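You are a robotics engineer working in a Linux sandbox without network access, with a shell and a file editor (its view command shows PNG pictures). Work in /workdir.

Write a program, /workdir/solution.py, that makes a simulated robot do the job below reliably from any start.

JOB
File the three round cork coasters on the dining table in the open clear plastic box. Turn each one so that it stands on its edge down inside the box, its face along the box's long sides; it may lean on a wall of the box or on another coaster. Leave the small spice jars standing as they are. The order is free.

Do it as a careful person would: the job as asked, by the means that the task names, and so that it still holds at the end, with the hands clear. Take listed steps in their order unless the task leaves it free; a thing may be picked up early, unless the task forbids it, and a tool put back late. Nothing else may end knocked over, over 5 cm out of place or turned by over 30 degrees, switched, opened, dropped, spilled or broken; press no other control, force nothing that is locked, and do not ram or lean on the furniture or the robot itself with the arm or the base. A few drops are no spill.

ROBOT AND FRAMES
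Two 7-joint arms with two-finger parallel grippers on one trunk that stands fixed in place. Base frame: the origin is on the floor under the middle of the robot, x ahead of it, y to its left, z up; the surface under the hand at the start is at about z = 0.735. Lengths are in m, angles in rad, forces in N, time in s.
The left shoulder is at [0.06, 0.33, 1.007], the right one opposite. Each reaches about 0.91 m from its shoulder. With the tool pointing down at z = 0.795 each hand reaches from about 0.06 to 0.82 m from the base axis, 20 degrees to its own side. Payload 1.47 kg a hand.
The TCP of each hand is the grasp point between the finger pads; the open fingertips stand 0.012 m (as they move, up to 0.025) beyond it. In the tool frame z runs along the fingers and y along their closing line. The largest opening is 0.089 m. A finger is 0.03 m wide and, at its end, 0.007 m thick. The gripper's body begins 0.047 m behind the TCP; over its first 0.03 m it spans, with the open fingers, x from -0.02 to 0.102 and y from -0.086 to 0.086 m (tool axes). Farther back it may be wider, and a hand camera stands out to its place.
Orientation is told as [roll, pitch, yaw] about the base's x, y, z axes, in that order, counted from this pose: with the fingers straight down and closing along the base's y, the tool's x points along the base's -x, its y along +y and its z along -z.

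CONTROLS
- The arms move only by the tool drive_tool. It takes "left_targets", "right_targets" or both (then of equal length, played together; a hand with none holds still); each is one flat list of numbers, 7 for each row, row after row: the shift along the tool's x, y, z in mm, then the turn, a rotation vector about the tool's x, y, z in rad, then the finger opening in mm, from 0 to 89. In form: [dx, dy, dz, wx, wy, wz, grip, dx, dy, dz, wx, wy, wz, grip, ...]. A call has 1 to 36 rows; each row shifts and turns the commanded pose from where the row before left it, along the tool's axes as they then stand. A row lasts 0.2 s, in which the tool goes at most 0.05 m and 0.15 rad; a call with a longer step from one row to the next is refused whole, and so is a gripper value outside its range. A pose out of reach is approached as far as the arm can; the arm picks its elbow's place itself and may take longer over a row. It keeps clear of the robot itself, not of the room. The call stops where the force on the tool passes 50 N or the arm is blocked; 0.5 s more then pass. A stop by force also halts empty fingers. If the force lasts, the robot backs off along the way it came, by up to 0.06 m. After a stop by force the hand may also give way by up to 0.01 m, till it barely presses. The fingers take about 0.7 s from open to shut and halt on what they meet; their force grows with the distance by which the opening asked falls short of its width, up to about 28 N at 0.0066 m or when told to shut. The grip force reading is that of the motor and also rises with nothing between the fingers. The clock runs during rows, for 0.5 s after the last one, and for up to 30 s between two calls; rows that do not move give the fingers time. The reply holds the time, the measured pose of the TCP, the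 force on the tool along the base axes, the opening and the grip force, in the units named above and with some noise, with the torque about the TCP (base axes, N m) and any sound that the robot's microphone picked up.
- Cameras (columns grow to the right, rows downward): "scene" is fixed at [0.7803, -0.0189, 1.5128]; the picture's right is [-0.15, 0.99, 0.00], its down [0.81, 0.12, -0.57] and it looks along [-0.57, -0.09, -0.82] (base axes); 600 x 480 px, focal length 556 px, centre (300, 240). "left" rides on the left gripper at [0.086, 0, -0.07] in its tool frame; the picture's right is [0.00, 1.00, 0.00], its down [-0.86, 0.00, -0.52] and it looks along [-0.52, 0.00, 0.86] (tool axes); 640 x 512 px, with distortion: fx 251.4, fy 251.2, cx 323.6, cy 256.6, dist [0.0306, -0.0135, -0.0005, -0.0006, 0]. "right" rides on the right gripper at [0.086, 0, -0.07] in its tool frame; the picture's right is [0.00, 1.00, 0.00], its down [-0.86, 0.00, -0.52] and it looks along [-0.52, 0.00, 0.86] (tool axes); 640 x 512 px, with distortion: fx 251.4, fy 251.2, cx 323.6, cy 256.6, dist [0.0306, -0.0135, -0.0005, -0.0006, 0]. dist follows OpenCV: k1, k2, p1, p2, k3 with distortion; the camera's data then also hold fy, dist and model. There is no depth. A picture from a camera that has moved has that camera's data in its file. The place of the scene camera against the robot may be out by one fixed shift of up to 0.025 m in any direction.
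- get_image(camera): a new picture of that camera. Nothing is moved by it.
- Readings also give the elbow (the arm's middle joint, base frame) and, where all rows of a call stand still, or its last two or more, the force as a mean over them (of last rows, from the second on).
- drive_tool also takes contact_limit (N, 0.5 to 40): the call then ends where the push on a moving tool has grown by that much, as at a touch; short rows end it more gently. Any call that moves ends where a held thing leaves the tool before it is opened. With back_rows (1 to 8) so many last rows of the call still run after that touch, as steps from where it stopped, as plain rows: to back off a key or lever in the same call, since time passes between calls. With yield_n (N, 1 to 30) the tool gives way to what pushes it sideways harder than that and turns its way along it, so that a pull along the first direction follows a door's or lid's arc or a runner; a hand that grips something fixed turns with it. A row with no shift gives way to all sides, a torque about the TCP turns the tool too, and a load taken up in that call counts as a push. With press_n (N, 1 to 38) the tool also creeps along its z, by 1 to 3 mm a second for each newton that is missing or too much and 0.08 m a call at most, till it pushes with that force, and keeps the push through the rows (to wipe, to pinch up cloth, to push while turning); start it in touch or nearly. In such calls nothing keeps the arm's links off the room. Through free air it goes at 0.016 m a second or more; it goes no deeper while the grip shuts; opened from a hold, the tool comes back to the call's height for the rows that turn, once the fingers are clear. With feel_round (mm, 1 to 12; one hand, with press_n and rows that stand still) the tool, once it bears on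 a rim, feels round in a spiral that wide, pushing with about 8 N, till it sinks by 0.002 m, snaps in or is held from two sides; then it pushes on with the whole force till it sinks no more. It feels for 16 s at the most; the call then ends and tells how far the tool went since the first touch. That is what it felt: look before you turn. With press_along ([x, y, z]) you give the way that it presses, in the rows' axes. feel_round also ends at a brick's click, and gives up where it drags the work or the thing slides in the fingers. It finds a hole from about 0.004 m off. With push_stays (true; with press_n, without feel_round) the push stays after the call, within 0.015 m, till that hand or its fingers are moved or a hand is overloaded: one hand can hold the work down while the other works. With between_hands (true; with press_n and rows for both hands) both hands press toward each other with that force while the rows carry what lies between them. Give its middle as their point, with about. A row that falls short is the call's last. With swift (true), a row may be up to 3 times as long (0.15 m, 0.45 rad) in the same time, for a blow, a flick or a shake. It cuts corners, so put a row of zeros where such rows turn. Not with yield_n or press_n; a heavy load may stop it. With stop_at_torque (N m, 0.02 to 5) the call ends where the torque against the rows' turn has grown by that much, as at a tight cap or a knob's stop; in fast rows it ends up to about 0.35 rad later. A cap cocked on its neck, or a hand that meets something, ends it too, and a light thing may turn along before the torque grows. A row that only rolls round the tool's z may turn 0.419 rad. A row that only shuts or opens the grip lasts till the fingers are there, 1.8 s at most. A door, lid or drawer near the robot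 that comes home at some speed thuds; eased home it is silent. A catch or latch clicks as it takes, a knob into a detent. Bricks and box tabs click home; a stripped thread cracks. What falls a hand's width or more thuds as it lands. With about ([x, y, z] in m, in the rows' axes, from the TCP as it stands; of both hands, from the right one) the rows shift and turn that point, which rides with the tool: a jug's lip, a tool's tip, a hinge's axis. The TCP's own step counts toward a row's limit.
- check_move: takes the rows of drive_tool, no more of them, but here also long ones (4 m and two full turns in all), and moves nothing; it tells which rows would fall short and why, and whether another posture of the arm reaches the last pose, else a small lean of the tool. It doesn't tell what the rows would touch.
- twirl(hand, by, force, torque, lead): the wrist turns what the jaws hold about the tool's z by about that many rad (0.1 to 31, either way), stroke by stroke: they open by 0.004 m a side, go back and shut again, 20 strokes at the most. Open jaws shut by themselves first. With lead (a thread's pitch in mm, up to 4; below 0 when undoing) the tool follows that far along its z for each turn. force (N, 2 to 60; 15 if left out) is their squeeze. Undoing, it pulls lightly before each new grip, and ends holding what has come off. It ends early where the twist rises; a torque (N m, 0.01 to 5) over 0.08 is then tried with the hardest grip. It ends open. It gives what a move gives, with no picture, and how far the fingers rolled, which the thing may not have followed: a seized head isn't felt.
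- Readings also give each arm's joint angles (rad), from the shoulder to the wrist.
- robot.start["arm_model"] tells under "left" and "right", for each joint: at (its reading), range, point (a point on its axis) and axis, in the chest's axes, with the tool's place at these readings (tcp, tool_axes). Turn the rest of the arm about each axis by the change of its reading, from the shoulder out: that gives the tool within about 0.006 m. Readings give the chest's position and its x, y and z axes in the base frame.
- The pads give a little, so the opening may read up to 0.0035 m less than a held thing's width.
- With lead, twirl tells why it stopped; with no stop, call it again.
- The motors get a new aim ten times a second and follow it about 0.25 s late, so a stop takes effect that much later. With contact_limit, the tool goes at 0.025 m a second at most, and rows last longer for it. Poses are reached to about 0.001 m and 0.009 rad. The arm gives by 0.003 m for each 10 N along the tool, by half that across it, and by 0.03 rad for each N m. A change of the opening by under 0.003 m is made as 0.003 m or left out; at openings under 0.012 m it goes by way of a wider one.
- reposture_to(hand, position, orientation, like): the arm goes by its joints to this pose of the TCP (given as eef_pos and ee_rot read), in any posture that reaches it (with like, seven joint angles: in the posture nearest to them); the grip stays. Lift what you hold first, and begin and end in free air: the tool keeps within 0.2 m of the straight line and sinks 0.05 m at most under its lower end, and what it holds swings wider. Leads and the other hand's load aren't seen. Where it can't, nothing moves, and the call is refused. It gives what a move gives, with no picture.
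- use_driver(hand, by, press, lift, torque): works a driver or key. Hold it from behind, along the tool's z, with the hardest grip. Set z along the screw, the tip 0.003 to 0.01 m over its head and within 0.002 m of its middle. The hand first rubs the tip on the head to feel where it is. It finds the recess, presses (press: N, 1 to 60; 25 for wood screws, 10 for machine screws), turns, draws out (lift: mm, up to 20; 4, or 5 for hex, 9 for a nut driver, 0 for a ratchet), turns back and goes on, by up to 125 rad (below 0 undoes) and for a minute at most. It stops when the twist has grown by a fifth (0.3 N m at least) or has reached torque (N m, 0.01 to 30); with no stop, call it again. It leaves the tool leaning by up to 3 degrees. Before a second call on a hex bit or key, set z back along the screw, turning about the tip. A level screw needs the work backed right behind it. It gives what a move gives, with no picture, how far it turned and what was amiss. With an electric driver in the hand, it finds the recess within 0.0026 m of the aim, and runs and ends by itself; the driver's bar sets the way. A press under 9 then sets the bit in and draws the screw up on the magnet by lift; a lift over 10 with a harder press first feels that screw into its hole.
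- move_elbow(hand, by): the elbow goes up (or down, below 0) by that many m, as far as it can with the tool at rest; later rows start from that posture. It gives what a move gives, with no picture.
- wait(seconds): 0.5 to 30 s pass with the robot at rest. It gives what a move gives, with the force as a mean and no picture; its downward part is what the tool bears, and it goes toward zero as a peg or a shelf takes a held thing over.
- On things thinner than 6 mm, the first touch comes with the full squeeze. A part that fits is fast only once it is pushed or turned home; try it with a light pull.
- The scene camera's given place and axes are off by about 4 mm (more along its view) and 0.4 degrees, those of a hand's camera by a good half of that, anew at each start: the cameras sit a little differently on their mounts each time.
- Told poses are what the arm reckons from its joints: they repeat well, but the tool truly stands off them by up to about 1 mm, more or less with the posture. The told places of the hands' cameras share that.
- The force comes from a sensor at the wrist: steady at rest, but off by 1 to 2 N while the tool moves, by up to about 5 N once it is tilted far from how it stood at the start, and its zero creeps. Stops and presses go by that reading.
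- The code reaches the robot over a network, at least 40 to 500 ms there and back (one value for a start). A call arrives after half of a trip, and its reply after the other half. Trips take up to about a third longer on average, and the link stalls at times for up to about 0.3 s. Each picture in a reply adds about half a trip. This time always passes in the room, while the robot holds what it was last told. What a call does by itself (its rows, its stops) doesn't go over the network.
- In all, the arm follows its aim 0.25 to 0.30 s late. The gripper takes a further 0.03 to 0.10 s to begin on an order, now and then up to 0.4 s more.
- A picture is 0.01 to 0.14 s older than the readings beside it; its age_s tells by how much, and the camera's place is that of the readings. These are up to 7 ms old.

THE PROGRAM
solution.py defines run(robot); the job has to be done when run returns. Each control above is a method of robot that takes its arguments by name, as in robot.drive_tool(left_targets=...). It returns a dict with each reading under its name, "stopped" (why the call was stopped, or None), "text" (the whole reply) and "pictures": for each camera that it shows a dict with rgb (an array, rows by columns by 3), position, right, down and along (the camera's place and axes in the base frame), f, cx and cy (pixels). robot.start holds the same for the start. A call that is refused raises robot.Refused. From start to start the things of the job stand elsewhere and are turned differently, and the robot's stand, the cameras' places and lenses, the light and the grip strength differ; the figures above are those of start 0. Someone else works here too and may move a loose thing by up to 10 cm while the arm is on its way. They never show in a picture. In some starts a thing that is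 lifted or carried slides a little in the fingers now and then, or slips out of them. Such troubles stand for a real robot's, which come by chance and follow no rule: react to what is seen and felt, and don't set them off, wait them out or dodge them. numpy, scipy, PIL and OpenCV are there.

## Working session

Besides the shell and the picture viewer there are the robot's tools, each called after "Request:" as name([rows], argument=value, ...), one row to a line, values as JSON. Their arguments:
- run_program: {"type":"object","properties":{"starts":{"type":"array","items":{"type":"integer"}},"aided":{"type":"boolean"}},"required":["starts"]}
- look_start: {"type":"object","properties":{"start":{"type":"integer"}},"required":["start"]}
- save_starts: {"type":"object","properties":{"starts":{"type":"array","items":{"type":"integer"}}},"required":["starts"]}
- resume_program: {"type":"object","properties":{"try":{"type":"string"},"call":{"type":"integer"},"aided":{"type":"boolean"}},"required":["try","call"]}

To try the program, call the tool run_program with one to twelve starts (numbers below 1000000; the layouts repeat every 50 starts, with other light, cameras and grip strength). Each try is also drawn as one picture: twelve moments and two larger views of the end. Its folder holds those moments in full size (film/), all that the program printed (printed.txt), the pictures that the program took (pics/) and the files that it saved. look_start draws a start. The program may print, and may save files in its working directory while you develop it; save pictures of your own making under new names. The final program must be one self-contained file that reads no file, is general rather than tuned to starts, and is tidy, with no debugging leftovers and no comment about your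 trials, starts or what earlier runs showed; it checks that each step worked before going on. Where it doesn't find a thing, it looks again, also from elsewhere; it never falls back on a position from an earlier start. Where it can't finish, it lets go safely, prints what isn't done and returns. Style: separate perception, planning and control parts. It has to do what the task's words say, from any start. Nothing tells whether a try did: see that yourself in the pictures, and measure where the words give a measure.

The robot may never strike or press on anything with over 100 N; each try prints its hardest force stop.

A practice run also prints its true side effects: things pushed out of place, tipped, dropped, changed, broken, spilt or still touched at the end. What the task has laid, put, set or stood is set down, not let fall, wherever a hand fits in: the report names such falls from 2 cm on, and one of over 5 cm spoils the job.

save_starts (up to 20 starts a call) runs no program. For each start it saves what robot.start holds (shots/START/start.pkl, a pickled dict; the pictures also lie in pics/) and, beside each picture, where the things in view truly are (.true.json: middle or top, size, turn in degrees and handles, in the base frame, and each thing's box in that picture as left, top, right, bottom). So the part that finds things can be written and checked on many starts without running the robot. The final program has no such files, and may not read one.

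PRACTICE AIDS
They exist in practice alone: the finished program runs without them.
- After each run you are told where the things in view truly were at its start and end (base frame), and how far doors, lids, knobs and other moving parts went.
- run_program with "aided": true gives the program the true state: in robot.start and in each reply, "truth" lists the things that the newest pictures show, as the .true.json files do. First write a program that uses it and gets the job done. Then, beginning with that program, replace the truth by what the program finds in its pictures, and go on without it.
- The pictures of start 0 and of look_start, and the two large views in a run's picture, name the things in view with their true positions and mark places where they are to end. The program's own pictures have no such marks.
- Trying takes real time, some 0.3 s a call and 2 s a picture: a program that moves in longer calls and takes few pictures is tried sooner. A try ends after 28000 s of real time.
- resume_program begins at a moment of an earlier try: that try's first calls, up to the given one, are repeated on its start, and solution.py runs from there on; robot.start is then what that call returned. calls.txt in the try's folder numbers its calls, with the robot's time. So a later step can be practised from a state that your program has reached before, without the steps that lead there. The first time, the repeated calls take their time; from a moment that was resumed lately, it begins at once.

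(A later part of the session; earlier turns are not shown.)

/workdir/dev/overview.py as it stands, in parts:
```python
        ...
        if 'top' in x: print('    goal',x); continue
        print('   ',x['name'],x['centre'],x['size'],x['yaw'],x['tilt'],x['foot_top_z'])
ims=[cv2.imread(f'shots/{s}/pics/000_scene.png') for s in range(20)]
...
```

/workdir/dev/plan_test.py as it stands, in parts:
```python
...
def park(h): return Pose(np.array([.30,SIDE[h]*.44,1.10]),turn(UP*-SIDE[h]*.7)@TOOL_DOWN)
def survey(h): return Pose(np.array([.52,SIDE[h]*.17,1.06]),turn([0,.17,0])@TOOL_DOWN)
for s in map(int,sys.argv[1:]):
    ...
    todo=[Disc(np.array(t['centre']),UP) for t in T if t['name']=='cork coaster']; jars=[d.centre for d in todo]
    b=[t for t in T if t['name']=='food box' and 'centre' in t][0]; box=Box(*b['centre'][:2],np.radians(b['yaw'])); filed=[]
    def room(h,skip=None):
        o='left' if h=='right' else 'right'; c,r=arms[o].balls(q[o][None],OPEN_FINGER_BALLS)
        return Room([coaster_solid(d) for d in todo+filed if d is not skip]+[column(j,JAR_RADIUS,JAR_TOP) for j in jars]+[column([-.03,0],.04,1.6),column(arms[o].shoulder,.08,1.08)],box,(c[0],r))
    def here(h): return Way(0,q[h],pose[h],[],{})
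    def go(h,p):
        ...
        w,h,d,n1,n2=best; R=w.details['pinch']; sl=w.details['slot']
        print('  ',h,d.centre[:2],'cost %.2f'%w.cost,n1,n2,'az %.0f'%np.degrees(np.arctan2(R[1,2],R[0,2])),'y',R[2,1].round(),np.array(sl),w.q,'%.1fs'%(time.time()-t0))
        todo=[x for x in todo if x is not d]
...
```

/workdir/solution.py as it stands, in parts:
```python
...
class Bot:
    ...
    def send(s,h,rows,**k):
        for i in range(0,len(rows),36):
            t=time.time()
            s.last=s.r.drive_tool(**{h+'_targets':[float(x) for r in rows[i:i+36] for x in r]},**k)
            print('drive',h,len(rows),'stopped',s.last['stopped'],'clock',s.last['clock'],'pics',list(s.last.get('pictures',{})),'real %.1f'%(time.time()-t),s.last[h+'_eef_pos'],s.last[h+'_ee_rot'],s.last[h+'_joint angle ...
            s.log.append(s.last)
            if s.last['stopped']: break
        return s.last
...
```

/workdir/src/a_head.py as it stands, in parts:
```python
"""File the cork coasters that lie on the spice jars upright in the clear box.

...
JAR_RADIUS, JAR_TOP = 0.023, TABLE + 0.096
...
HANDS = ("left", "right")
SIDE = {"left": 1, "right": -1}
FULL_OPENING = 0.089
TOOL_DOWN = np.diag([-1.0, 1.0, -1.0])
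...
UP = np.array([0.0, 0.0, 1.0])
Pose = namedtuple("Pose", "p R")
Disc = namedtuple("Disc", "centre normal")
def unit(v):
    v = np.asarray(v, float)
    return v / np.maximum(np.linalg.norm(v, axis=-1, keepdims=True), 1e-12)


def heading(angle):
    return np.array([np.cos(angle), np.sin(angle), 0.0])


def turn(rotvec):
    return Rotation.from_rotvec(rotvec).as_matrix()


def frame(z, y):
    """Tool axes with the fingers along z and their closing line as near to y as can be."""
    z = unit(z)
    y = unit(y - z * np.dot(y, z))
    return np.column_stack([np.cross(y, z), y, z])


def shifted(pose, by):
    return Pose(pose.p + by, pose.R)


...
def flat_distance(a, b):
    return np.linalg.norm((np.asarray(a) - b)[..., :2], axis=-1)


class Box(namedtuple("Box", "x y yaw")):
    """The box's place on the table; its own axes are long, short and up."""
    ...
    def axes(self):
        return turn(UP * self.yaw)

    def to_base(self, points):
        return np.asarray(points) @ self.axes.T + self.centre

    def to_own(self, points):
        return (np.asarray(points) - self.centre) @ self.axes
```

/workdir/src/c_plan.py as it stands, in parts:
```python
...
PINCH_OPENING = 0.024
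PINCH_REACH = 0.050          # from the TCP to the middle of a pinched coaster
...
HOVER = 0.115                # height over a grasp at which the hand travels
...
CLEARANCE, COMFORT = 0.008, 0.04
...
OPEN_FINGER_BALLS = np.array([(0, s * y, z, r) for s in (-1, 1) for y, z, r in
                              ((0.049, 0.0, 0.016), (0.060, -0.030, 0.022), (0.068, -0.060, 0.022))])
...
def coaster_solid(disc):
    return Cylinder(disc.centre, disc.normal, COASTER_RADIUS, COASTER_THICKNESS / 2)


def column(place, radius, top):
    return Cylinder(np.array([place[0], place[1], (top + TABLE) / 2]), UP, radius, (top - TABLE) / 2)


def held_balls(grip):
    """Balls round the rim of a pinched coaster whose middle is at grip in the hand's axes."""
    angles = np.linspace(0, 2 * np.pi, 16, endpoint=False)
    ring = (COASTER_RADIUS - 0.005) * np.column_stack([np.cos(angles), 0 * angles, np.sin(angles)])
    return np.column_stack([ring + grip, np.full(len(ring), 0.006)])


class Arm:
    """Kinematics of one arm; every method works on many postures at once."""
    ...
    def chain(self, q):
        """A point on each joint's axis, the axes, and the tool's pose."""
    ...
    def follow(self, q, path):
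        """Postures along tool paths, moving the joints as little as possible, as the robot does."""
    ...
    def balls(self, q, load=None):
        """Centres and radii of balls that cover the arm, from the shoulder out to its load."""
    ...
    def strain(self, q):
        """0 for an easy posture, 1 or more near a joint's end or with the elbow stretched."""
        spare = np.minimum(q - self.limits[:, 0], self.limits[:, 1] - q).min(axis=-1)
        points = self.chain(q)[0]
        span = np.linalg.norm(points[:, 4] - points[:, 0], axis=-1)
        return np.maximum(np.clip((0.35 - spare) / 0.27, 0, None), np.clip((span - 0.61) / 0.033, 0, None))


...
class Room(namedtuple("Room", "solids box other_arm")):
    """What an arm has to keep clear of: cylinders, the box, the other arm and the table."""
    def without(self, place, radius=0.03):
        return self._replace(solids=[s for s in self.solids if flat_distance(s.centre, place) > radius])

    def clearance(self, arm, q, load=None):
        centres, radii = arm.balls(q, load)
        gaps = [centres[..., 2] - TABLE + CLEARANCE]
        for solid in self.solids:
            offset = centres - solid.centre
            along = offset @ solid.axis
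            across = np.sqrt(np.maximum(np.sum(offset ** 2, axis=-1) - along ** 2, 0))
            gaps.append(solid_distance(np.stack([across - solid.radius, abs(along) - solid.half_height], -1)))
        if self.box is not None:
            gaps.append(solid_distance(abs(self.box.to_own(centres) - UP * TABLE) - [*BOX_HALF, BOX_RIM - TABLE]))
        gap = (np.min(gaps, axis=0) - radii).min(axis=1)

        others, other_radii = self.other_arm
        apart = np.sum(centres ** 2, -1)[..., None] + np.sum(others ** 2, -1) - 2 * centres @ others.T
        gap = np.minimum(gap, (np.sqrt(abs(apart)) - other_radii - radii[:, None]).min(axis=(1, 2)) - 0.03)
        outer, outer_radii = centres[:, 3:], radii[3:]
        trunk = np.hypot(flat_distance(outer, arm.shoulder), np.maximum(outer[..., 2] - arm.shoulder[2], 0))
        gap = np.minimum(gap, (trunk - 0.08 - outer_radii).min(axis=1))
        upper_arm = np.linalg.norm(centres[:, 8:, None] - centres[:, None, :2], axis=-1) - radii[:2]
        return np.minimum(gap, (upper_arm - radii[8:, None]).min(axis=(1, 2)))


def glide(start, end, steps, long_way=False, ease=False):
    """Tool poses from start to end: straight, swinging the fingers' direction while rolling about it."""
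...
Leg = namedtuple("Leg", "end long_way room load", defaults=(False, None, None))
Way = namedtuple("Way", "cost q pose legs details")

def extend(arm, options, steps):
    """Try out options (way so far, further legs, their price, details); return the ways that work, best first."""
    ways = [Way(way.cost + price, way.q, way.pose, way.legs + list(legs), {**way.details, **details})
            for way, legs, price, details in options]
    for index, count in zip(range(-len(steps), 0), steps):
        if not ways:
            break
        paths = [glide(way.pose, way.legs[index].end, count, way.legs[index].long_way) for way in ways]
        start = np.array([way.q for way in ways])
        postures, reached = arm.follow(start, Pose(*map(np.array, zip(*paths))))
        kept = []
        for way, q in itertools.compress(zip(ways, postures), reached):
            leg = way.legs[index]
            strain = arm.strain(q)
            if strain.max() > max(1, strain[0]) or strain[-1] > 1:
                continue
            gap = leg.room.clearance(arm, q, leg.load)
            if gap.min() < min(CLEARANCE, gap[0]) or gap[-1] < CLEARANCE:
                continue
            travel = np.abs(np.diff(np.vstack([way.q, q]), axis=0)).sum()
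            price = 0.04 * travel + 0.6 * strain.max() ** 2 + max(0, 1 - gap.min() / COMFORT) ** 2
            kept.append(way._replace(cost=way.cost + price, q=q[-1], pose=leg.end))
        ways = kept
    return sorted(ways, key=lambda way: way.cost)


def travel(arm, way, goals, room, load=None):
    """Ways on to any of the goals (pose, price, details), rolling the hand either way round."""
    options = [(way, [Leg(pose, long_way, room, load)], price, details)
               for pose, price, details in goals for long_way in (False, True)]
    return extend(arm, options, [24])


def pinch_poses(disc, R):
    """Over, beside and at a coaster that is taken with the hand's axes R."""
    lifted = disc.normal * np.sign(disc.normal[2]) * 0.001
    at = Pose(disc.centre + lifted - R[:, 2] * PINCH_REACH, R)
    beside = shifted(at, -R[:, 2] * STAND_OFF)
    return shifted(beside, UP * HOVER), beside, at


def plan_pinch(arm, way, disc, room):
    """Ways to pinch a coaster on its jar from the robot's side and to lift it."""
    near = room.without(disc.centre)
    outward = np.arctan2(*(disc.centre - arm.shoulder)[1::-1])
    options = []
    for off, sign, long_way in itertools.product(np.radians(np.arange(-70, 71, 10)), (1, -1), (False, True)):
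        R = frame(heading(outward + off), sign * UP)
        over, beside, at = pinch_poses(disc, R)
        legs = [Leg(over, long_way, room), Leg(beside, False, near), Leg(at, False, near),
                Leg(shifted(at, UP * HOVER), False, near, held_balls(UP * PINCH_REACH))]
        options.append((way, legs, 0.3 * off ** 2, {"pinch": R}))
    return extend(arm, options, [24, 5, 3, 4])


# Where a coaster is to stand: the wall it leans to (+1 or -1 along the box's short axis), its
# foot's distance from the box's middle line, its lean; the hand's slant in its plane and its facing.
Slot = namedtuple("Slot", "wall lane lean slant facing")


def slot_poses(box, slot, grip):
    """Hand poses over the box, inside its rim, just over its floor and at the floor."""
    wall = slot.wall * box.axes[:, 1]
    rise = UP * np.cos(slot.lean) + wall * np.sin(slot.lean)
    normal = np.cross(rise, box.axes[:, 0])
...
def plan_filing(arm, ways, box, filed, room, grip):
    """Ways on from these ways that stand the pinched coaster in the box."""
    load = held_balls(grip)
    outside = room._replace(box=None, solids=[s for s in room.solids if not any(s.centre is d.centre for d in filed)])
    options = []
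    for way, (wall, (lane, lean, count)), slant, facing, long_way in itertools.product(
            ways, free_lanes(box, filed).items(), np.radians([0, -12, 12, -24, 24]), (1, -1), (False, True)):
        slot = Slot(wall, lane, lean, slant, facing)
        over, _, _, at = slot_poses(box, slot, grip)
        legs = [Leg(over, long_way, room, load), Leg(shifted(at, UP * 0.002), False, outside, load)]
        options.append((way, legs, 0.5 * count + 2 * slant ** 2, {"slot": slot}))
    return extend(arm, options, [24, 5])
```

```bash
cd /workdir; python3 - <<'E'
s=open('src/c_plan.py').read()
old=s[s.index('def plan_pinch('):s.index('# Where a coaster is to stand')]
new='''def plan_pinch(arm, way, disc, room):
    """Ways to pinch a coaster on its jar, best from the robot's side, and to lift it.

    The hand may first swing out sideways: that brings the wrist up, clear of the table.
    """
    near = room.without(disc.centre)
    outward = np.arctan2(*(disc.centre - arm.shoulder)[1::-1])
    swung = travel(arm, way, [(pinch_poses(disc, frame(heading(outward + off), sign * UP))[0], 0, {"swing": off, "sign": sign})
                              for off in (-1.0, 1.0) for sign in (1, -1)], room)
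    options = []
    for off in np.radians(np.arange(-100, 101, 5)):
        starts = [(way, sign, long_way) for sign in (1, -1) for long_way in (False, True)]
        starts += [(w, w.details["sign"], False) for w in swung if 0 < off / w.details["swing"] < 1]
        for start, sign, long_way in starts:
            R = frame(heading(outward + off), sign * UP)
            over, beside, at = pinch_poses(disc, R)
            legs = [Leg(over, long_way, room), Leg(beside, False, near), Leg(at, False, near),
                    Leg(shifted(at, UP * HOVER), False, near, held_balls(UP * PINCH_REACH))]
            options.append((start, legs, 0.3 * off ** 2, {"pinch": R}))
    return extend(arm, options, [24, 5, 3, 4])


'''
s=s.replace(old,new)
old=s[s.index("        outer, outer_radii = centres[:, 3:]"):s.index("        upper_arm = ")]
new='''        outer, outer_radii = centres[:, 3:], radii[3:]
        trunk = np.hypot(flat_distance(outer, arm.shoulder), np.maximum(outer[..., 2] - arm.shoulder[2], 0)) - 0.06
        trunk = np.minimum(trunk, np.linalg.norm(outer - arm.shoulder, axis=-1) - 0.10)
        gap = np.minimum(gap, (trunk - outer_radii).min(axis=1))
'''
s=s.replace(old,new)
s=s.replace("            price = 0.04 * travel + 0.6 * strain.max() ** 2 + max(0, 1 - gap.min() / COMFORT) ** 2\n            kept.append(way._replace(cost=way.cost + price, q=q[-1], pose=leg.end))",
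"""            risk = max(way.risk, 0.6 * strain.max() ** 2 + 1.5 * max(0, 1 - gap.min() / COMFORT) ** 2)
            kept.append(way._replace(cost=way.cost + 0.04 * travel + risk - way.risk, risk=risk, q=q[-1], pose=leg.end))""")
s=s.replace('"cost q pose legs details")','"cost risk q pose legs details")').replace("Way(way.cost + price, way.q,","Way(way.cost + price, 0, way.q,").replace("0.5 * count","0.7 * count")
open('src/c_plan.py','w').write(s)
s=open('dev/plan_test.py').read().replace('Way(0,q[h]','Way(0,0,q[h]').replace('SIDE[h]*.17','SIDE[h]*.21').replace("'%.1fs'","len(w.legs),'%.1fs'")
open('dev/plan_test.py','w').write(s)
E
time python3 dev/plan_test.py $(seq 0 39) | cut -c1-150 > dev/plan.txt; grep -c start dev/plan.txt; grep -B4 -E "FAILED|cannot" dev/plan.txt | head -60; grep -E "\[ ?0\.(37|42) " dev/plan.txt | cut -c1-100
```

```text
40
start 0 [ 0.51 -0.04 -1.08]
   left [0.45 0.13] cost 1.52 35 24 az -72 y -1.0 [1.   0.02 0.21 0.   1.  ] [ 0.75  0.68 -0.26  1.47  0.38  1.15  2.41] 7 0.7s
   right [ 0.45 -0.25] cost 1.88 31 17 az 62 y 1.0 [-1.    0.02  0.21  0.42 -1.  ] [ 1.6   1.67 -1.78  2.2   1.95  2.05  0.59] 6 0.8s
   left [ 0.37 -0.05] cost 3.01 2 16 az -81 y -1.0 [1.   0.01 0.14 0.   1.  ] [ 1.14  0.74 -0.73  1.55  0.64  1.17  2.29] 7 0.3s
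  cannot go right [ 0.52 -0.21  1.06] [ 1.43 -0.44 -0.87  2.13 -0.35  1.33 -2.44]
--
start 2 [0.52 0.02 2.71]
   left [0.45 0.18] cost 1.47 30 32 az -66 y -1.0 [-1.    0.02  0.21  0.    1.  ] [ 0.25  0.43  0.21  1.89  0.17  0.84 -0.11] 7 0.7s
   left [0.37 0.  ] cost 2.29 2 14 az -82 y -1.0 [1.   0.02 0.21 0.   1.  ] [ 0.24  0.59  0.59  1.72 -0.59  1.07  0.66] 6 0.4s
   right [ 0.45 -0.2 ] cost 2.25 30 13 az 68 y 1.0 [ 1.    0.01  0.14 -0.21  1.  ] [ 1.45  1.73 -1.9   1.74  1.88  2.09  0.27] 6 0.5s
  cannot go left [0.52 0.21 1.06] [ 1.09 -0.75 -0.62  2.22 -0.41  1.58 -2.53]
start 3 [ 0.55  0.21 -1.57]
   left [0.45 0.23] cost 1.41 34 53 az -59 y -1.0 [1.   0.02 0.21 0.   1.  ] [-0.01  0.58  0.27  1.61 -0.11  1.17  1.85] 6 0.6s
   left [0.37 0.05] cost 2.32 4 56 az -82 y -1.0 [-1.    0.02  0.21  0.21  1.  ] [-0.31  0.19  0.69  2.31 -0.65  0.67  2.47] 6 0.6s
   right [ 0.45 -0.15] cost 2.30 36 30 az 70 y 1.0 [-1.    0.01  0.14  0.21 -1.  ] [ 0.54  0.82  0.42  1.38 -0.37  0.77  2.59] 6 0.5s
  cannot go right [ 0.52 -0.21  1.06] [ 1.03 -0.61 -0.74  2.11 -0.4   1.52 -2.73]
start 4 [ 0.51 -0.12 -3.02]
   right [ 0.45 -0.25] cost 1.44 34 38 az 57 y 1.0 [1.   0.02 0.21 0.   1.  ] [-0.1   0.23  0.4   2.21  0.18  0.7   0.03] 7 0.5s
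   right [ 0.37 -0.05] cost 2.23 4 60 az 82 y 1.0 [-1.    0.02  0.21  0.    1.  ] [-0.25  0.6   0.98  1.91 -0.75  1.13  0.97] 6 0.5s
   left [0.45 0.13] cost 2.14 37 29 az -67 y -1.0 [-1.    0.01  0.14  0.    1.  ] [ 0.23  0.62  0.59  1.72 -0.33  0.81  1.06] 6 0.5s
  cannot go left [0.52 0.21 1.06] [ 1.31 -0.32 -0.87  2.08 -0.25  1.28 -2.6 ]
--
start 7 [ 0.55 -0.27  1.64]
   right [ 0.45 -0.25] cost 1.64 30 56 az 57 y 1.0 [ 1.    0.02  0.21 -0.21  1.  ] [-1.66 -0.92  1.56  2.35  1.39  1.17  0.59] 7 0.5s
   left [0.45 0.13] cost 2.64 38 9 az -72 y -1.0 [ 1.    0.01  0.14  0.42 -1.  ] [ 0.65  0.86  0.29  1.37 -0.11  0.53  2.5 ] 6 0.7s
   left [ 0.37 -0.05] cost 3.88 4 12 az -81 y -1.0 [ 1.    0.    0.14  0.42 -1.  ] [ 0.91  0.86 -0.08  1.32  0.36  0.58  2.22] 7 0.4s
  cannot go right [ 0.52 -0.21  1.06] [ 1.45 -0.39 -0.89  2.13 -0.31  1.28 -2.45]
start 8 [ 0.57  0.14 -1.19]
   left [0.45 0.13] cost 1.42 31 70 az -72 y -1.0 [1.   0.02 0.21 0.   1.  ] [ 0.35  0.65 -0.12  1.49  0.21  1.18  2.11] 7 0.6s
   left [ 0.37 -0.05] cost 2.11 2 37 az -81 y -1.0 [-1.    0.02  0.21  0.    1.  ] [ 0.37  0.26  0.09  2.16 -0.32  0.6   2.67] 7 0.5s
   right [ 0.45 -0.25] cost 2.33 32 32 az 62 y 1.0 [-1.    0.01  0.14  0.21 -1.  ] [0.57 0.67 0.16 1.56 0.09 0.73 1.8 ] 7 0.5s
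  cannot go right [ 0.52 -0.21  1.06] [ 1.46 -0.3  -0.91  2.15 -0.25  1.18 -2.48]
start 9 [0.66 0.18 1.2 ]
   left [0.45 0.18] cost 1.60 33 40 az -71 y -1.0 [ 1.    0.02  0.21  0.   -1.  ] [ 0.66  0.44 -0.45  1.98  0.38  0.59  1.17] 7 0.6s
   left [ 0.45 -0.2 ] cost 2.58 3 21 az -9 y -1.0 [ 1.    0.01  0.14 -0.21 -1.  ] [ 0.06  0.49  0.28  1.84 -0.5   0.74  1.88] 6 0.9s
   left [0.37 0.  ] cost 3.55 2 20 az -82 y -1.0 [ 1.    0.    0.14  0.   -1.  ] [ 0.12  0.5   0.14  1.79 -0.07  0.71  1.49] 6 0.5s
  cannot go right [ 0.52 -0.21  1.06] [ 1.42 -0.51 -0.82  2.03 -0.37  1.48 -2.43]
--
start 11 [ 0.59  0.12 -2.27]
   left [0.45 0.18] cost 1.55 33 64 az -66 y -1.0 [-1.    0.02  0.21  0.    1.  ] [ 0.52  0.28 -0.19  2.17  0.26  0.52  1.  ] 7 0.6s
   left [0.37 0.  ] cost 2.37 2 32 az -82 y -1.0 [1.   0.02 0.21 0.21 1.  ] [ 0.56  0.75 -0.09  1.34 -0.2   1.22  1.42] 7 0.4s
   right [ 0.45 -0.2 ] cost 2.32 34 24 az 63 y 1.0 [1.   0.01 0.14 0.21 1.  ] [ 0.44  0.81  0.25  1.32  0.01  0.86 -0.26] 7 0.6s
  cannot go right [ 0.52 -0.21  1.06] [ 1.45 -0.37 -0.88  2.09 -0.3   1.31 -2.46]
--
   left [0.45 0.18] cost 2.17 33 36 az -66 y -1.0 [ 1.    0.01  0.14  0.   -1.  ] [ 0.25  0.42  0.39  1.95 -0.07  0.72  0.72] 7 0.5s
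start 13 [0.72 0.16 1.24]
   left [0.5  0.18] cost 1.54 36 38 az -64 y -1.0 [ 1.    0.02  0.21  0.   -1.  ] [ 0.63  0.64 -0.46  1.68  0.44  0.71  1.21] 7 0.6s
   left [0.42 0.  ] cost 2.49 12 38 az -73 y -1.0 [ 1.    0.01  0.14  0.   -1.  ] [ 0.81  0.84 -0.79  1.47  0.71  0.97  1.1 ] 7 0.5s
  cannot go left [0.3  0.44 1.1 ] [ 0.84  0.7  -0.88  1.36  0.59  1.2   1.17]
  FAILED
  cannot go left [0.52 0.21 1.06] [ 1.22 -0.4  -0.83  2.04 -0.29  1.38 -2.66]
  cannot go right [ 0.52 -0.21  1.06] [ 1.45 -0.32 -0.87  2.01 -0.25  1.35 -2.47]
start 14 [ 0.63  0.15 -1.41]
   left [0.45 0.18] cost 1.45 33 56 az -66 y -1.0 [-1.    0.02  0.21 -0.21  1.  ] [0.11 0.31 0.2  2.16 0.1  0.4  1.91] 6 0.6s
   left [0.37 0.  ] cost 2.32 2 28 az -82 y -1.0 [ 1.    0.02  0.21 -0.21  1.  ] [ 0.25  0.8  -0.12  1.25  0.37  1.25  1.76] 6 0.4s
   right [ 0.45 -0.2 ] cost 2.32 34 24 az 68 y 1.0 [-1.    0.01  0.14  0.21 -1.  ] [0.67 0.83 0.02 1.27 0.14 0.82 2.  ] 7 0.5s
  cannot go right [ 0.52 -0.21  1.06] [ 1.03 -0.19 -0.52  2.09 -0.1   1.22 -2.59]
start 15 [ 0.77  0.09 -3.  ]
   left [0.5  0.18] cost 1.62 37 8 az -64 y -1.0 [-1.    0.02  0.21  0.21  1.  ] [ 0.55  0.87 -0.44  1.29  0.6   0.82  0.09] 7 0.5s
   right [0.42 0.  ] cost 2.34 2 2 az 73 y 1.0 [1.   0.02 0.21 0.42 1.  ] [0.47 1.   0.03 1.09 0.04 0.59 0.36] 7 0.5s
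   left [ 0.37 -0.05] cost 3.01 2 16 az -81 y -1.0 [1.   0.01 0.14 0.   1.  ] [ 1.14  0.74 -0.73  1.
   left [0.37 0.  ] cost 2.34 2 15 az -82 y -1.0 [1.   0.02 0.21 0.21 1.  ] [ 0.44  0.63  0.02  1.6 
   left [0.37 0.  ] cost 2.29 2 14 az -82 y -1.0 [1.   0.02 0.21 0.   1.  ] [ 0.24  0.59  0.59  1.72
   left [0.37 0.05] cost 2.32 4 56 az -82 y -1.0 [-1.    0.02  0.21  0.21  1.  ] [-0.31  0.19  0.69 
   right [ 0.37 -0.05] cost 2.23 4 60 az 82 y 1.0 [-1.    0.02  0.21  0.    1.  ] [-0.25  0.6   0.98
   left [ 0.37 -0.05] cost 3.47 2 20 az -81 y -1.0 [-1.    0.    0.14  0.    1.  ] [ 0.54  0.62 -0.0
   left [ 0.42 -0.05] cost 2.15 9 38 az -72 y -1.0 [ 1.    0.01  0.14  0.   -1.  ] [ 0.57  0.81 -0.1
   left [ 0.37 -0.05] cost 3.88 4 12 az -81 y -1.0 [ 1.    0.    0.14  0.42 -1.  ] [ 0.91  0.86 -0.0
   left [ 0.37 -0.05] cost 2.11 2 37 az -81 y -1.0 [-1.    0.02  0.21  0.    1.  ] [ 0.37  0.26  0.0
   left [0.37 0.  ] cost 3.55 2 20 az -82 y -1.0 [ 1.    0.    0.14  0.   -1.  ] [ 0.12  0.5   0.14 
   left [ 0.42 -0.05] cost 1.58 8 40 az -72 y -1.0 [1.   0.02 0.21 0.   1.  ] [ 0.69  0.74 -0.11  1.
   right [ 0.5  -0.25] cost 2.23 37 28 az 55 y 1.0 [1.   0.01 0.14 0.   1.  ] [ 0.42  0.67  0.12  1.
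   left [0.37 0.  ] cost 2.37 2 32 az -82 y -1.0 [1.   0.02 0.21 0.21 1.  ] [ 0.56  0.75 -0.09  1.34
   right [0.37 0.  ] cost 2.13 2 19 az 82 y 1.0 [ 1.    0.02  0.21  0.   -1.  ] [ 0.32  0.61  0.5   
   left [0.42 0.  ] cost 2.49 12 38 az -73 y -1.0 [ 1.    0.01  0.14  0.   -1.  ] [ 0.81  0.84 -0.79
   left [0.37 0.  ] cost 2.32 2 28 az -82 y -1.0 [ 1.    0.02  0.21 -0.21  1.  ] [ 0.25  0.8  -0.12 
   right [0.42 0.  ] cost 2.34 2 2 az 73 y 1.0 [1.   0.02 0.21 0.42 1.  ] [0.47 1.   0.03 1.09 0.04 
   left [0.37 0.  ] cost 2.36 2 20 az -82 y -1.0 [1.   0.02 0.21 0.   1.  ] [ 0.62  0.6  -0.08  1.61
   right [0.37 0.  ] cost 2.15 2 19 az 82 y 1.0 [ 1.    0.02  0.21  0.   -1.  ] [ 0.35  0.62  0.49  
   left [0.37 0.  ] cost 2.90 2 40 az -82 y -1.0 [ 1.    0.01  0.14  0.   -1.  ] [ 0.35  0.36  0.09 
   left [0.37 0.  ] cost 2.32 2 32 az -82 y -1.0 [1.   0.02 0.21 0.21 1.  ] [ 0.33  0.75  0.18  1.35
   left [0.37 0.  ] cost 2.25 2 16 az -82 y -1.0 [1.   0.02 0.21 0.   1.  ] [ 0.25  0.6   0.27  1.6 
   left [0.37 0.  ] cost 2.47 2 34 az -82 y -1.0 [-1.    0.02  0.21  0.    1.  ] [ 1.05  0.24 -0.54 
   left [0.37 0.  ] cost 3.63 2 20 az -82 y -1.0 [ 1.    0.    0.14  0.   -1.  ] [ 0.47  0.72 -0.15 
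   right [0.37 0.  ] cost 2.10 2 40 az 82 y 1.0 [1.   0.02 0.21 0.   1.  ] [ 0.17  0.14  0.15  2.35 
   right [ 0.37 -0.05] cost 2.28 7 70 az 82 y 1.0 [-1.    0.02  0.21  0.    1.  ] [ 0.44  0.24  0.2 
   left [0.37 0.  ] cost 2.96 3 20 az -82 y -1.0 [-1.    0.01  0.14  0.    1.  ] [ 0.41  0.84 -0.06 
   right [0.37 0.  ] cost 2.38 2 28 az 82 y 1.0 [-1.    0.02  0.21  0.21 -1.  ] [0.13 0.08 0.55 2.5 
   left [0.42 0.05] cost 2.29 9 39 az -73 y -1.0 [-1.    0.01  0.14 -0.21  1.  ] [-0.46  0.5   0.72 
   left [0.37 0.  ] cost 2.41 2 31 az -82 y -1.0 [-1.    0.02  0.21  0.21 -1.  ] [ 0.3   0.82  0.3  
   left [ 0.42 -0.05] cost 1.65 3 13 az -67 y -1.0 [ 1.    0.02  0.21  0.   -1.  ] [ 0.16  0.63  0.3
   right [0.37 0.05] cost 3.30 5 6 az 81 y 1.0 [-1.    0.01  0.14 -0.42 -1.  ] [ 0.74  1.06 -0.23  0
   left [0.37 0.  ] cost 2.39 2 28 az -82 y -1.0 [1.   0.02 0.21 0.21 1.  ] [ 0.6   0.7  -0.11  1.44
   left [0.37 0.  ] cost 3.34 2 10 az -82 y -1.0 [ 1.    0.01  0.14  0.   -1.  ] [ 0.69  1.03 -0.86 
   left [0.37 0.  ] cost 2.26 2 32 az -82 y -1.0 [ 1.    0.02  0.21  0.   -1.  ] [ 0.37  0.4   0.12 
   left [0.42 0.05] cost 2.24 12 40 az -73 y -1.0 [-1.    0.01  0.14  0.    1.  ] [ 0.33  0.69 -0.04
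   left [ 0.37 -0.05] cost 3.48 2 16 az -81 y -1.0 [-1.    0.    0.14  0.    1.  ] [ 0.54  0.7  -0.0
   right [0.37 0.05] cost 2.24 1 6 az 81 y 1.0 [-1.    0.02  0.21 -0.21  1.  ] [ 0.04  0.9   0.76  1
   left [ 0.37 -0.05] cost 2.16 3 25 az -81 y -1.0 [1.   0.02 0.21 0.   1.  ] [ 0.5   0.5  -0.02  1.
   left [0.37 0.  ] cost 2.34 2 30 az -82 y -1.0 [-1.    0.02  0.21  0.   -1.  ] [ 0.47  0.39  0.09 
   left [0.37 0.  ] cost 2.32 2 28 az -82 y -1.0 [1.   0.02 0.21 0.21 1.  ] [ 0.29  0.68  0.29  1.51
real	1m9.986s
user	1m10.035s
sys	0m0.077s
```

```bash
cd /workdir; python3 - <<'E'
s=open('src/c_plan.py').read()
s=s.replace('''def travel(arm''','''def easy_posture(arm, pose):
    """The posture for a tool pose near pointing down that has the elbow up and the joints well off their ends."""
    seeds = np.array([[swing, 0.2, 0, 2.0, 0, 1.0, roll] for swing in (-0.5, 0, 0.5) for roll in (-2, 0, 2)], float)
    paths = [glide(Pose(p, R), pose, 20) for p, R in zip(*arm.chain(seeds)[2])]
    q, reached = arm.follow(seeds, Pose(*map(np.array, zip(*paths))))
    q = q[:, -1]
    return q[np.argmin(abs(q[:, 2]) + abs(q[:, 4]) + 5 * arm.strain(q) + 100 * ~reached)]


def travel(arm''')
open('src/c_plan.py','w').write(s)
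E
cat > dev/t6.py <<'E'
import sys,json,pickle,time
for f in ('a_head','c_plan'): exec(open(f'src/{f}.py').read())
np.set_printoptions(precision=2,suppress=True,linewidth=200)
st=pickle.load(open(f'shots/1/start.pkl','rb'))
a=Arm(st,'left'); far=(np.array([[5.,5,5]]),np.array([.1]))
for pp,tilt in [([.42,.36,1.06],0),([.42,.42,1.06],.3),([.46,.42,1.04],.5),([.36,.48,1.04],.5),([.52,.2,1.04],.17)]:
  P=Pose(np.array(pp),turn([-tilt,0,0])@turn(-UP*np.pi/2)@TOOL_DOWN); q=easy_posture(a,P); print(pp,tilt,q)
  for dx,dy in ((0,0),(0,.05),(0,-.05),(.05,0)):
    c=np.array([.37+dx,dy,.834]); jars=[c,c+[.08,.18,0],c+[.08,-.2,0]]
    room=Room([column(j,JAR_RADIUS,JAR_TOP) for j in jars]+[column([-.03,0],.04,1.6),column([.06,-.33],.08,1.08)],None,far)
    out=[]
    for j in jars:
        w=plan_pinch(a,Way(0,0,q,P,[],{}),Disc(j,UP),room)
        out.append('%d: '%len(w)+' '.join('%.0f/%.0f(%.2f,%.2f)'%(np.degrees(np.arctan2(x.details['pinch'][1,2],x.details['pinch'][0,2])),x.details['pinch'][2,1],x.cost,x.risk) for x in w[:2]))
    print('   ',dx,dy,' | '.join(out))
E
python3 dev/t6.py
```

```text
[0.42, 0.36, 1.06] 0 [-0.1  -0.4   0.02  2.17  0.01  1.38  1.48]
    0 0 3: -82/-1(1.22,0.83) -82/-1(1.24,0.83) | 40: -66/-1(0.48,0.00) -66/-1(0.48,0.00) | 8: -124/-1(0.71,0.00) -124/1(0.76,0.00)
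    0 0.05 10: -82/-1(1.30,0.88) -82/-1(1.30,0.88) | 37: -59/-1(0.51,0.00) -59/-1(0.51,0.00) | 15: -126/-1(0.78,0.00) -121/-1(0.79,0.10)
    0 -0.05 5: -81/-1(1.05,0.67) -81/-1(1.08,0.67) | 47: -67/-1(0.44,0.00) -67/-1(0.45,0.00) | 4: -126/-1(0.78,0.04) -126/1(0.82,0.04)
    0.05 0 17: -73/-1(0.55,0.14) -73/-1(0.62,0.22) | 47: -59/-1(0.46,0.00) -59/-1(0.46,0.00) | 4: -120/-1(1.08,0.35) -120/1(1.12,0.36)
[0.42, 0.42, 1.06] 0.3 [-0.44 -0.28  0.02  2.07  0.28  1.49  1.1 ]
    0 0 3: -82/-1(1.21,0.83) -82/-1(1.25,0.83) | 34: -66/-1(0.42,0.00) -66/-1(0.44,0.00) | 8: -124/-1(0.72,0.00) -124/1(0.74,0.00)
    0 0.05 5: -82/-1(1.28,0.88) -82/-1(1.31,0.88) | 34: -59/-1(0.43,0.00) -59/-1(0.45,0.00) | 8: -126/-1(0.78,0.00) -126/1(0.80,0.00)
    0 -0.05 5: -81/-1(1.05,0.67) -81/-1(1.09,0.67) | 38: -67/-1(0.39,0.00) -67/-1(0.41,0.00) | 4: -126/-1(0.79,0.04) -126/1(0.79,0.04)
    0.05 0 7: -73/-1(0.56,0.15) -73/-1(0.58,0.20) | 42: -59/-1(0.40,0.00) -64/-1(0.41,0.00) | 4: -120/-1(1.10,0.36) -120/1(1.11,0.37)
[0.46, 0.42, 1.04] 0.5 [-0.48 -0.08  0.01  1.96  0.44  1.52  1.02]
    0 0 3: -82/-1(1.22,0.83) -82/-1(1.25,0.83) | 34: -66/-1(0.41,0.00) -66/-1(0.43,0.00) | 8: -124/-1(0.71,0.00) -124/1(0.72,0.00)
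    0 0.05 2: -82/-1(1.28,0.88) -82/-1(1.30,0.88) | 34: -59/-1(0.42,0.00) -59/-1(0.43,0.00) | 8: -126/-1(0.77,0.00) -126/1(0.78,0.00)
    0 -0.05 5: -81/-1(1.05,0.67) -81/-1(1.09,0.67) | 38: -67/-1(0.39,0.00) -67/-1(0.41,0.00) | 4: -126/1(0.77,0.03) -126/-1(0.77,0.04)
    0.05 0 6: -73/-1(0.53,0.15) -73/-1(0.56,0.15) | 42: -59/-1(0.39,0.00) -59/-1(0.40,0.00) | 4: -120/-1(1.08,0.36) -120/1(1.09,0.37)
[0.36, 0.48, 1.04] 0.5 [-0.64 -0.24 -0.08  2.1   0.35  1.62  0.81]
    0 0 3: -82/-1(1.24,0.83) -82/-1(1.28,0.83) | 34: -66/-1(0.42,0.00) -66/-1(0.44,0.00) | 8: -124/1(0.74,0.00) -124/-1(0.75,0.00)
    0 0.05 2: -82/-1(1.30,0.88) -82/-1(1.33,0.88) | 34: -59/-1(0.42,0.00) -59/-1(0.44,0.00) | 8: -126/1(0.80,0.00) -126/-1(0.81,0.00)
    0 -0.05 5: -81/-1(1.09,0.67) -81/-1(1.13,0.67) | 38: -67/-1(0.40,0.00) -72/-1(0.42,0.00) | 4: -126/1(0.79,0.04) -126/-1(0.81,0.04)
    0.05 0 6: -73/-1(0.59,0.15) -78/-1(0.71,0.30) | 42: -59/-1(0.39,0.00) -54/-1(0.42,0.03) | 4: -120/1(1.11,0.37) -120/-1(1.13,0.36)
[0.52, 0.2, 1.04] 0.17 [ 0.14 -0.03  0.06  1.89  0.18  1.26  1.72]
    0 0 3: -82/-1(1.22,0.83) -82/-1(1.23,0.83) | 42: -66/-1(0.50,0.00) -66/-1(0.50,0.00) | 8: -124/-1(0.67,0.00) -124/1(0.73,0.00)
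    0 0.05 12: -82/-1(1.31,0.88) -82/-1(1.31,0.88) | 37: -59/-1(0.53,0.00) -59/-1(0.53,0.00) | 18: -126/-1(0.73,0.00) -121/-1(0.74,0.09)
    0 -0.05 6: -81/-1(1.04,0.67) -81/-1(1.06,0.67) | 51: -67/-1(0.46,0.00) -67/-1(0.46,0.00) | 4: -126/-1(0.73,0.05) -121/-1(0.77,0.17)
    0.05 0 19: -73/-1(0.52,0.13) -73/-1(0.54,0.14) | 53: -59/-1(0.47,0.00) -59/-1(0.47,0.00) | 6: -5/-1(0.77,0.00) -0/-1(0.86,0.11)
```

```bash
cd /workdir; cat > src/d_control.py <<'E'
# ======================================================================================
# Control: checked motions of the two hands
# ======================================================================================

Pace = namedtuple("Pace", "shift turn")      # the most per row of 0.2 s
BRISK, CARRY, CAREFUL, FEEL = Pace(0.048, 0.145), Pace(0.035, 0.13), Pace(0.012, 0.06), Pace(0.002, 0.02)
MOST_ROWS = 36


class Setback(Exception):
    """A step did not go as planned."""


class Hands:
    def __init__(self, robot):
        self.robot, self.reading = robot, robot.start
        self.opening = {hand: FULL_OPENING for hand in HANDS}

    def pose(self, hand):
        R = Rotation.from_euler("xyz", self.reading[f"{hand}_ee_rot"]).as_matrix() @ TOOL_DOWN
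        return Pose(np.array(self.reading[f"{hand}_eef_pos"]), R)

    def joints(self, hand):
        return np.array(self.reading[f"{hand}_joint angles"])

    def holds(self, hand):
        """Whether the shut fingers have something as thick as a coaster between them."""
        return self.opening[hand] == 0 and self.reading[f"{hand}_width"] > 0.002

    def _drive(self, hand, rows, **limits):
        rows = np.column_stack([rows, np.full(len(rows), 1000 * self.opening[hand])])
        for first in range(0, len(rows), MOST_ROWS):
            targets = {f"{hand}_targets": rows[first:first + MOST_ROWS].ravel().tolist()}
            self.reading = self.robot.drive_tool(**targets, **limits)
            if self.reading["stopped"]:
                break
        return self.reading["stopped"]

    def _rows(self, hand, legs, pace):
        start, rows = self.pose(hand), []
        for leg in legs:
            fine = self._steps(start, glide(start, leg.end, 40, leg.long_way))
            length = np.linalg.norm(fine.reshape(-1, 2, 3), axis=2).sum(axis=0) / [1000 * pace.shift, pace.turn]
            ease = pace is not FEEL
            count = int(length.max() * (1.5 if ease else 1)) + 1
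            rows.append(self._steps(start, glide(start, leg.end, count, leg.long_way, ease)))
            start = leg.end
        return np.vstack(rows)

    @staticmethod
    def _steps(start, path):
        p, R = np.vstack([start.p, path.p]), np.concatenate([start.R[None], path.R])
        back = R[:-1].transpose(0, 2, 1)
        shifts = (back @ np.diff(p, axis=0)[..., None])[..., 0]
        return np.column_stack([1000 * shifts, Rotation.from_matrix(back @ R[1:]).as_rotvec()])

    def follow(self, hand, legs, pace, **limits):
        """Go along the legs and make sure of having arrived."""
        stopped = self._drive(hand, self._rows(hand, legs, pace), **limits)
        pose, goal = self.pose(hand), legs[-1].end
        if stopped:
            raise Setback(f"the {hand} hand was stopped: {stopped}")
        if np.linalg.norm(pose.p - goal.p) > 0.008 or np.linalg.norm(pose.R - goal.R) > 0.07:
            raise Setback(f"the {hand} hand fell short of its goal")

    def move(self, hand, goals, pace, **limits):
        self.follow(hand, [Leg(goal) for goal in goals], pace, **limits)

    def feel_for(self, hand, goal, force=3.0):
        """Creep towards the goal; tell whether something was met on the way."""
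        return bool(self._drive(hand, self._rows(hand, [Leg(goal)], FEEL), contact_limit=force))

    def set_opening(self, hand, opening):
        self.opening[hand] = opening
        self._drive(hand, np.zeros((2, 6)))

    def reposture(self, hand, pose, like):
        """Go to the pose by the joints; tell whether the arm found a way."""
        orientation = Rotation.from_matrix(pose.R @ TOOL_DOWN).as_euler("xyz")
        try:
            self.reading = self.robot.reposture_to(hand=hand, position=pose.p.tolist(),
                                                   orientation=orientation.tolist(), like=like.tolist())
        except self.robot.Refused:
            return False
        return not self.reading["stopped"]

    def picture(self, camera):
        return self.robot.get_image(camera=camera)["pictures"][camera]


E
cat > dev/logger.py <<'E'
import pickle, time
class LogRobot:
    """Development wrapper: records every call with readings, pictures and truth."""
    def __init__(s,robot):
        s.r=robot; s.start=robot.start; s.Refused=robot.Refused; s.log=[('start',{},robot.start,'start')]; s.tag=''; s.truth={}; s.last=robot.start; s.out=open('trace.txt','w')
        s.note(robot.start)
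    def note(s,r):
        if r.get('truth'): s.true=r['truth']
    def say(s,*a): print(*a,file=s.out); s.out.flush()
    def __getattr__(s,n):
        f=getattr(s.r,n)
        def g(**k):
            import inspect
            tag='/'.join(fr.function for fr in inspect.stack(0)[1:6][::-1] if not fr.function.startswith(('_','<')))
            try: r=f(**k)
            except s.Refused as e:
                s.say(len(s.log),n,tag,'REFUSED',e,k if n!='drive_tool' else ''); raise
            s.log.append((n,k,r,tag)); s.note(r)
            if 'clock' in r:
                s.last=r; h=k.get('hand') or ('left' if 'left_targets' in k else 'right')
                s.say(len(s.log)-1,n,tag,h,'t',r['clock'],'STOP '+str(r['stopped']) if r['stopped'] else '',r[h+'_eef_pos'],r[h+'_joint angles'],'F',r[h+'_contact_force'],'w',r[h+'_width'],[l for l in r['text'].split('\n') if 'sound' in l or 'heard' in l] or '')
            else: s.say(len(s.log)-1,n,tag,k.get('camera',''))
            if r.get('truth'):
                cur=sorted((t['name'][:4],t['centre'],t['yaw'],t['tilt']) for t in r['truth'] if 'centre' in t and t['name'] in('cork coaster','food box'))
                if n=='get_image': s.say('      true',cur)
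            return r
        return g
    def dump(s):
        out=[]
        for n,k,r,tag in s.log:
            r=dict(r); r['pictures']={c:{**p,'rgb':cv2.imencode('.png',p['rgb'][...,::-1])[1]} for c,p in (r.get('pictures') or {}).items()}
            out.append((n,k,r,tag))
        pickle.dump(out,open('log.pkl','wb'))
E
cat > dev/aided_job.py <<'E'
def station(hand,place,tilt):
    s=SIDE[hand]
    return Pose(np.array([place[0],s*place[1],place[2]]),turn([-s*tilt,0,0])@turn(-s*UP*np.pi/2)@TOOL_DOWN)
class Job:
    def __init__(s,robot):
        s.robot=robot; s.hands=Hands(robot); s.arms={h:Arm(robot.start,h) for h in HANDS}
        s.todo=[Disc(np.array(t['centre']),UP) for t in robot.true if t['name']=='cork coaster']; s.jars=[d.centre for d in s.todo]; s.filed=[]; s.see_box()
    def see_box(s):
        b=[t for t in s.robot.true if t['name']=='food box' and 'centre' in t]
        if b:
            box=Box(*b[0]['centre'][:2],np.radians(b[0]['yaw']))
            if hasattr(s,'box') and flat_distance(box.centre,s.box.centre)>.004: print('BOX MOVED',np.round(s.box,3),np.round(box,3),'call',len(s.robot.log))
            if hasattr(s,'box'): s.filed=[Disc(box.to_base(s.box.to_own(d.centre)),box.axes@s.box.axes.T@d.normal) for d in s.filed]
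            s.box=box
    def room(s,h,skip=None):
        o='left' if h=='right' else 'right'; c,r=s.arms[o].balls(s.hands.joints(o)[None],OPEN_FINGER_BALLS)
        return Room([coaster_solid(d) for d in s.todo+s.filed if d is not skip]+[column(j,JAR_RADIUS,JAR_TOP) for j in s.jars]+[column([-.03,0],.04,1.6),column(s.arms[o].shoulder,.08,1.08)],s.box,(c[0],r))
    def here(s,h): return Way(0,0,s.hands.joints(h),s.hands.pose(h),[],{})
    def home(s,h,P):
        q=easy_posture(s.arms[h],P); Q=np.linspace(s.hands.joints(h),q,20)
        ok=s.hands.reposture(h,P,q); s.robot.say('   like',q.round(2),ok,'gap',s.room(h).clearance(s.arms[h],Q).min().round(3),'minz',s.arms[h].chain(Q)[2].p[:,2].min().round(3))
        if not ok:
            print('REPOSTURE REFUSED'); w=travel(s.arms[h],s.here(h),[(P,0,{})],s.room(h)); s.hands.follow(h,w[0].legs,BRISK)
    def look(s,*cams):
        for c in cams: s.hands.picture(c); s.see_box()
    def run(s):
        H=s.hands
        for h in HANDS:
            H.set_opening(h,PINCH_OPENING)
            s.home(h,station(h,(.54,.22,1.04),.17)); s.look(h)
            s.home(h,station(h,(.42,.42,1.06),.3)); s.look(h)
        s.look('scene')
        while s.todo:
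            best=None
            for d in sorted(s.todo,key=lambda d:flat_distance(d.centre,s.box.centre)):
                for h in HANDS:
                    w=plan_pinch(s.arms[h],s.here(h),d,s.room(h))
                    w2=plan_filing(s.arms[h],w[:4],s.box,s.filed,s.room(h,d),UP*PINCH_REACH)
                    if w2 and (best is None or w2[0].cost<best[0].cost): best=(w2[0],h,d)
                if best and best[0].cost<2.5: break
            w,h,d=best; o='left' if h=='right' else 'right'; R=w.details['pinch']; over,beside,at=pinch_poses(d,R)
            print(h,d.centre,'az %.0f'%np.degrees(np.arctan2(R[1,2],R[0,2])),'cost %.2f'%w.cost)
            try:
                H.follow(h,w.legs[:-5],BRISK); s.look(h)
                tr=[t for t in s.robot.true if t['name']=='cork coaster' and np.linalg.norm(t['centre']-d.centre)<.003]
                if not tr: print('COASTER MOVED',s.robot.true); return
                H.move(h,[beside],CARRY); s.look(h)
                H.move(h,[at],CAREFUL); H.set_opening(h,0)
                print('width',H.reading[h+'_width'],H.reading[h+'_gripper_force'])
                s.todo=[x for x in s.todo if x is not d]
                H.move(h,[shifted(at,UP*HOVER)],CARRY); s.look(h)
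                grip=UP*PINCH_REACH
                for k in range(3):
                    w=plan_filing(s.arms[h],[s.here(h)],s.box,s.filed,s.room(h),grip)[0]; slot=w.details['slot']; b0=s.box
                    H.follow(h,w.legs[:1],CARRY); s.look(h)
                    if flat_distance(b0.centre,s.box.centre)<.01: break
                P=H.pose(h); t=min((t for t in s.robot.true if t['name']=='cork coaster'),key=lambda t:np.linalg.norm(t['centre']-P.p))
                grip=P.R.T@(t['centre']-P.p); print('  slot',np.round(slot,3),'grip',grip.round(4)); grip[1]=0
                over,inside,low,at=slot_poses(s.box,slot,grip)
                H.move(h,[inside,low],CAREFUL); s.look(h)
                met=H.feel_for(h,shifted(at,unit(at.p-low.p)*.006)); print('  met',met,H.reading['stopped'],(H.pose(h).p-at.p).round(4))
                H.set_opening(h,.013)
                H.move(h,[shifted(H.pose(h),-at.R[:,2]*.035)],CAREFUL); H.move(h,[over],CARRY); s.look(h)
                t=min((t for t in s.robot.true if t['name']=='cork coaster'),key=lambda t:np.linalg.norm(t['centre']-(at.p+at.R@grip)))
                print('  placed',s.box.to_own(t['centre']).round(4),t['yaw'],t['tilt'],t['foot_top_z'],'box',np.round(s.box,3),np.degrees(s.box.yaw))
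                wall=slot.wall*s.box.axes[:,1]; th=np.radians(abs(90-t['tilt'])); rise=UP*np.cos(th)+wall*np.sin(th)
                s.filed.append(Disc(np.array(t['centre']),np.cross(rise,s.box.axes[:,0])))
                H.set_opening(h,PINCH_OPENING)
                s.home(h,station(h,(.42,.42,1.06),.3)); s.look(h)
            except Setback as e:
                print('SETBACK',e,'call',len(s.robot.log)); s.robot.wait(seconds=2); s.look(h,o,'scene'); print([t for t in s.robot.true if 'coaster' in t['name']]); return
        s.look('scene')
        print('FINAL',[(s.box.to_own(t['centre']).round(3).tolist(),t['tilt'],(t['yaw']-np.degrees(s.box.yaw))%180) for t in s.robot.true if t['name']=='cork coaster'])
def run(robot):
    r=LogRobot(robot)
    try: Job(r).run()
    finally: r.dump()
E
cat src/a_head.py src/c_plan.py src/d_control.py dev/logger.py dev/aided_job.py > solution.py
```

```text
(no output)
```

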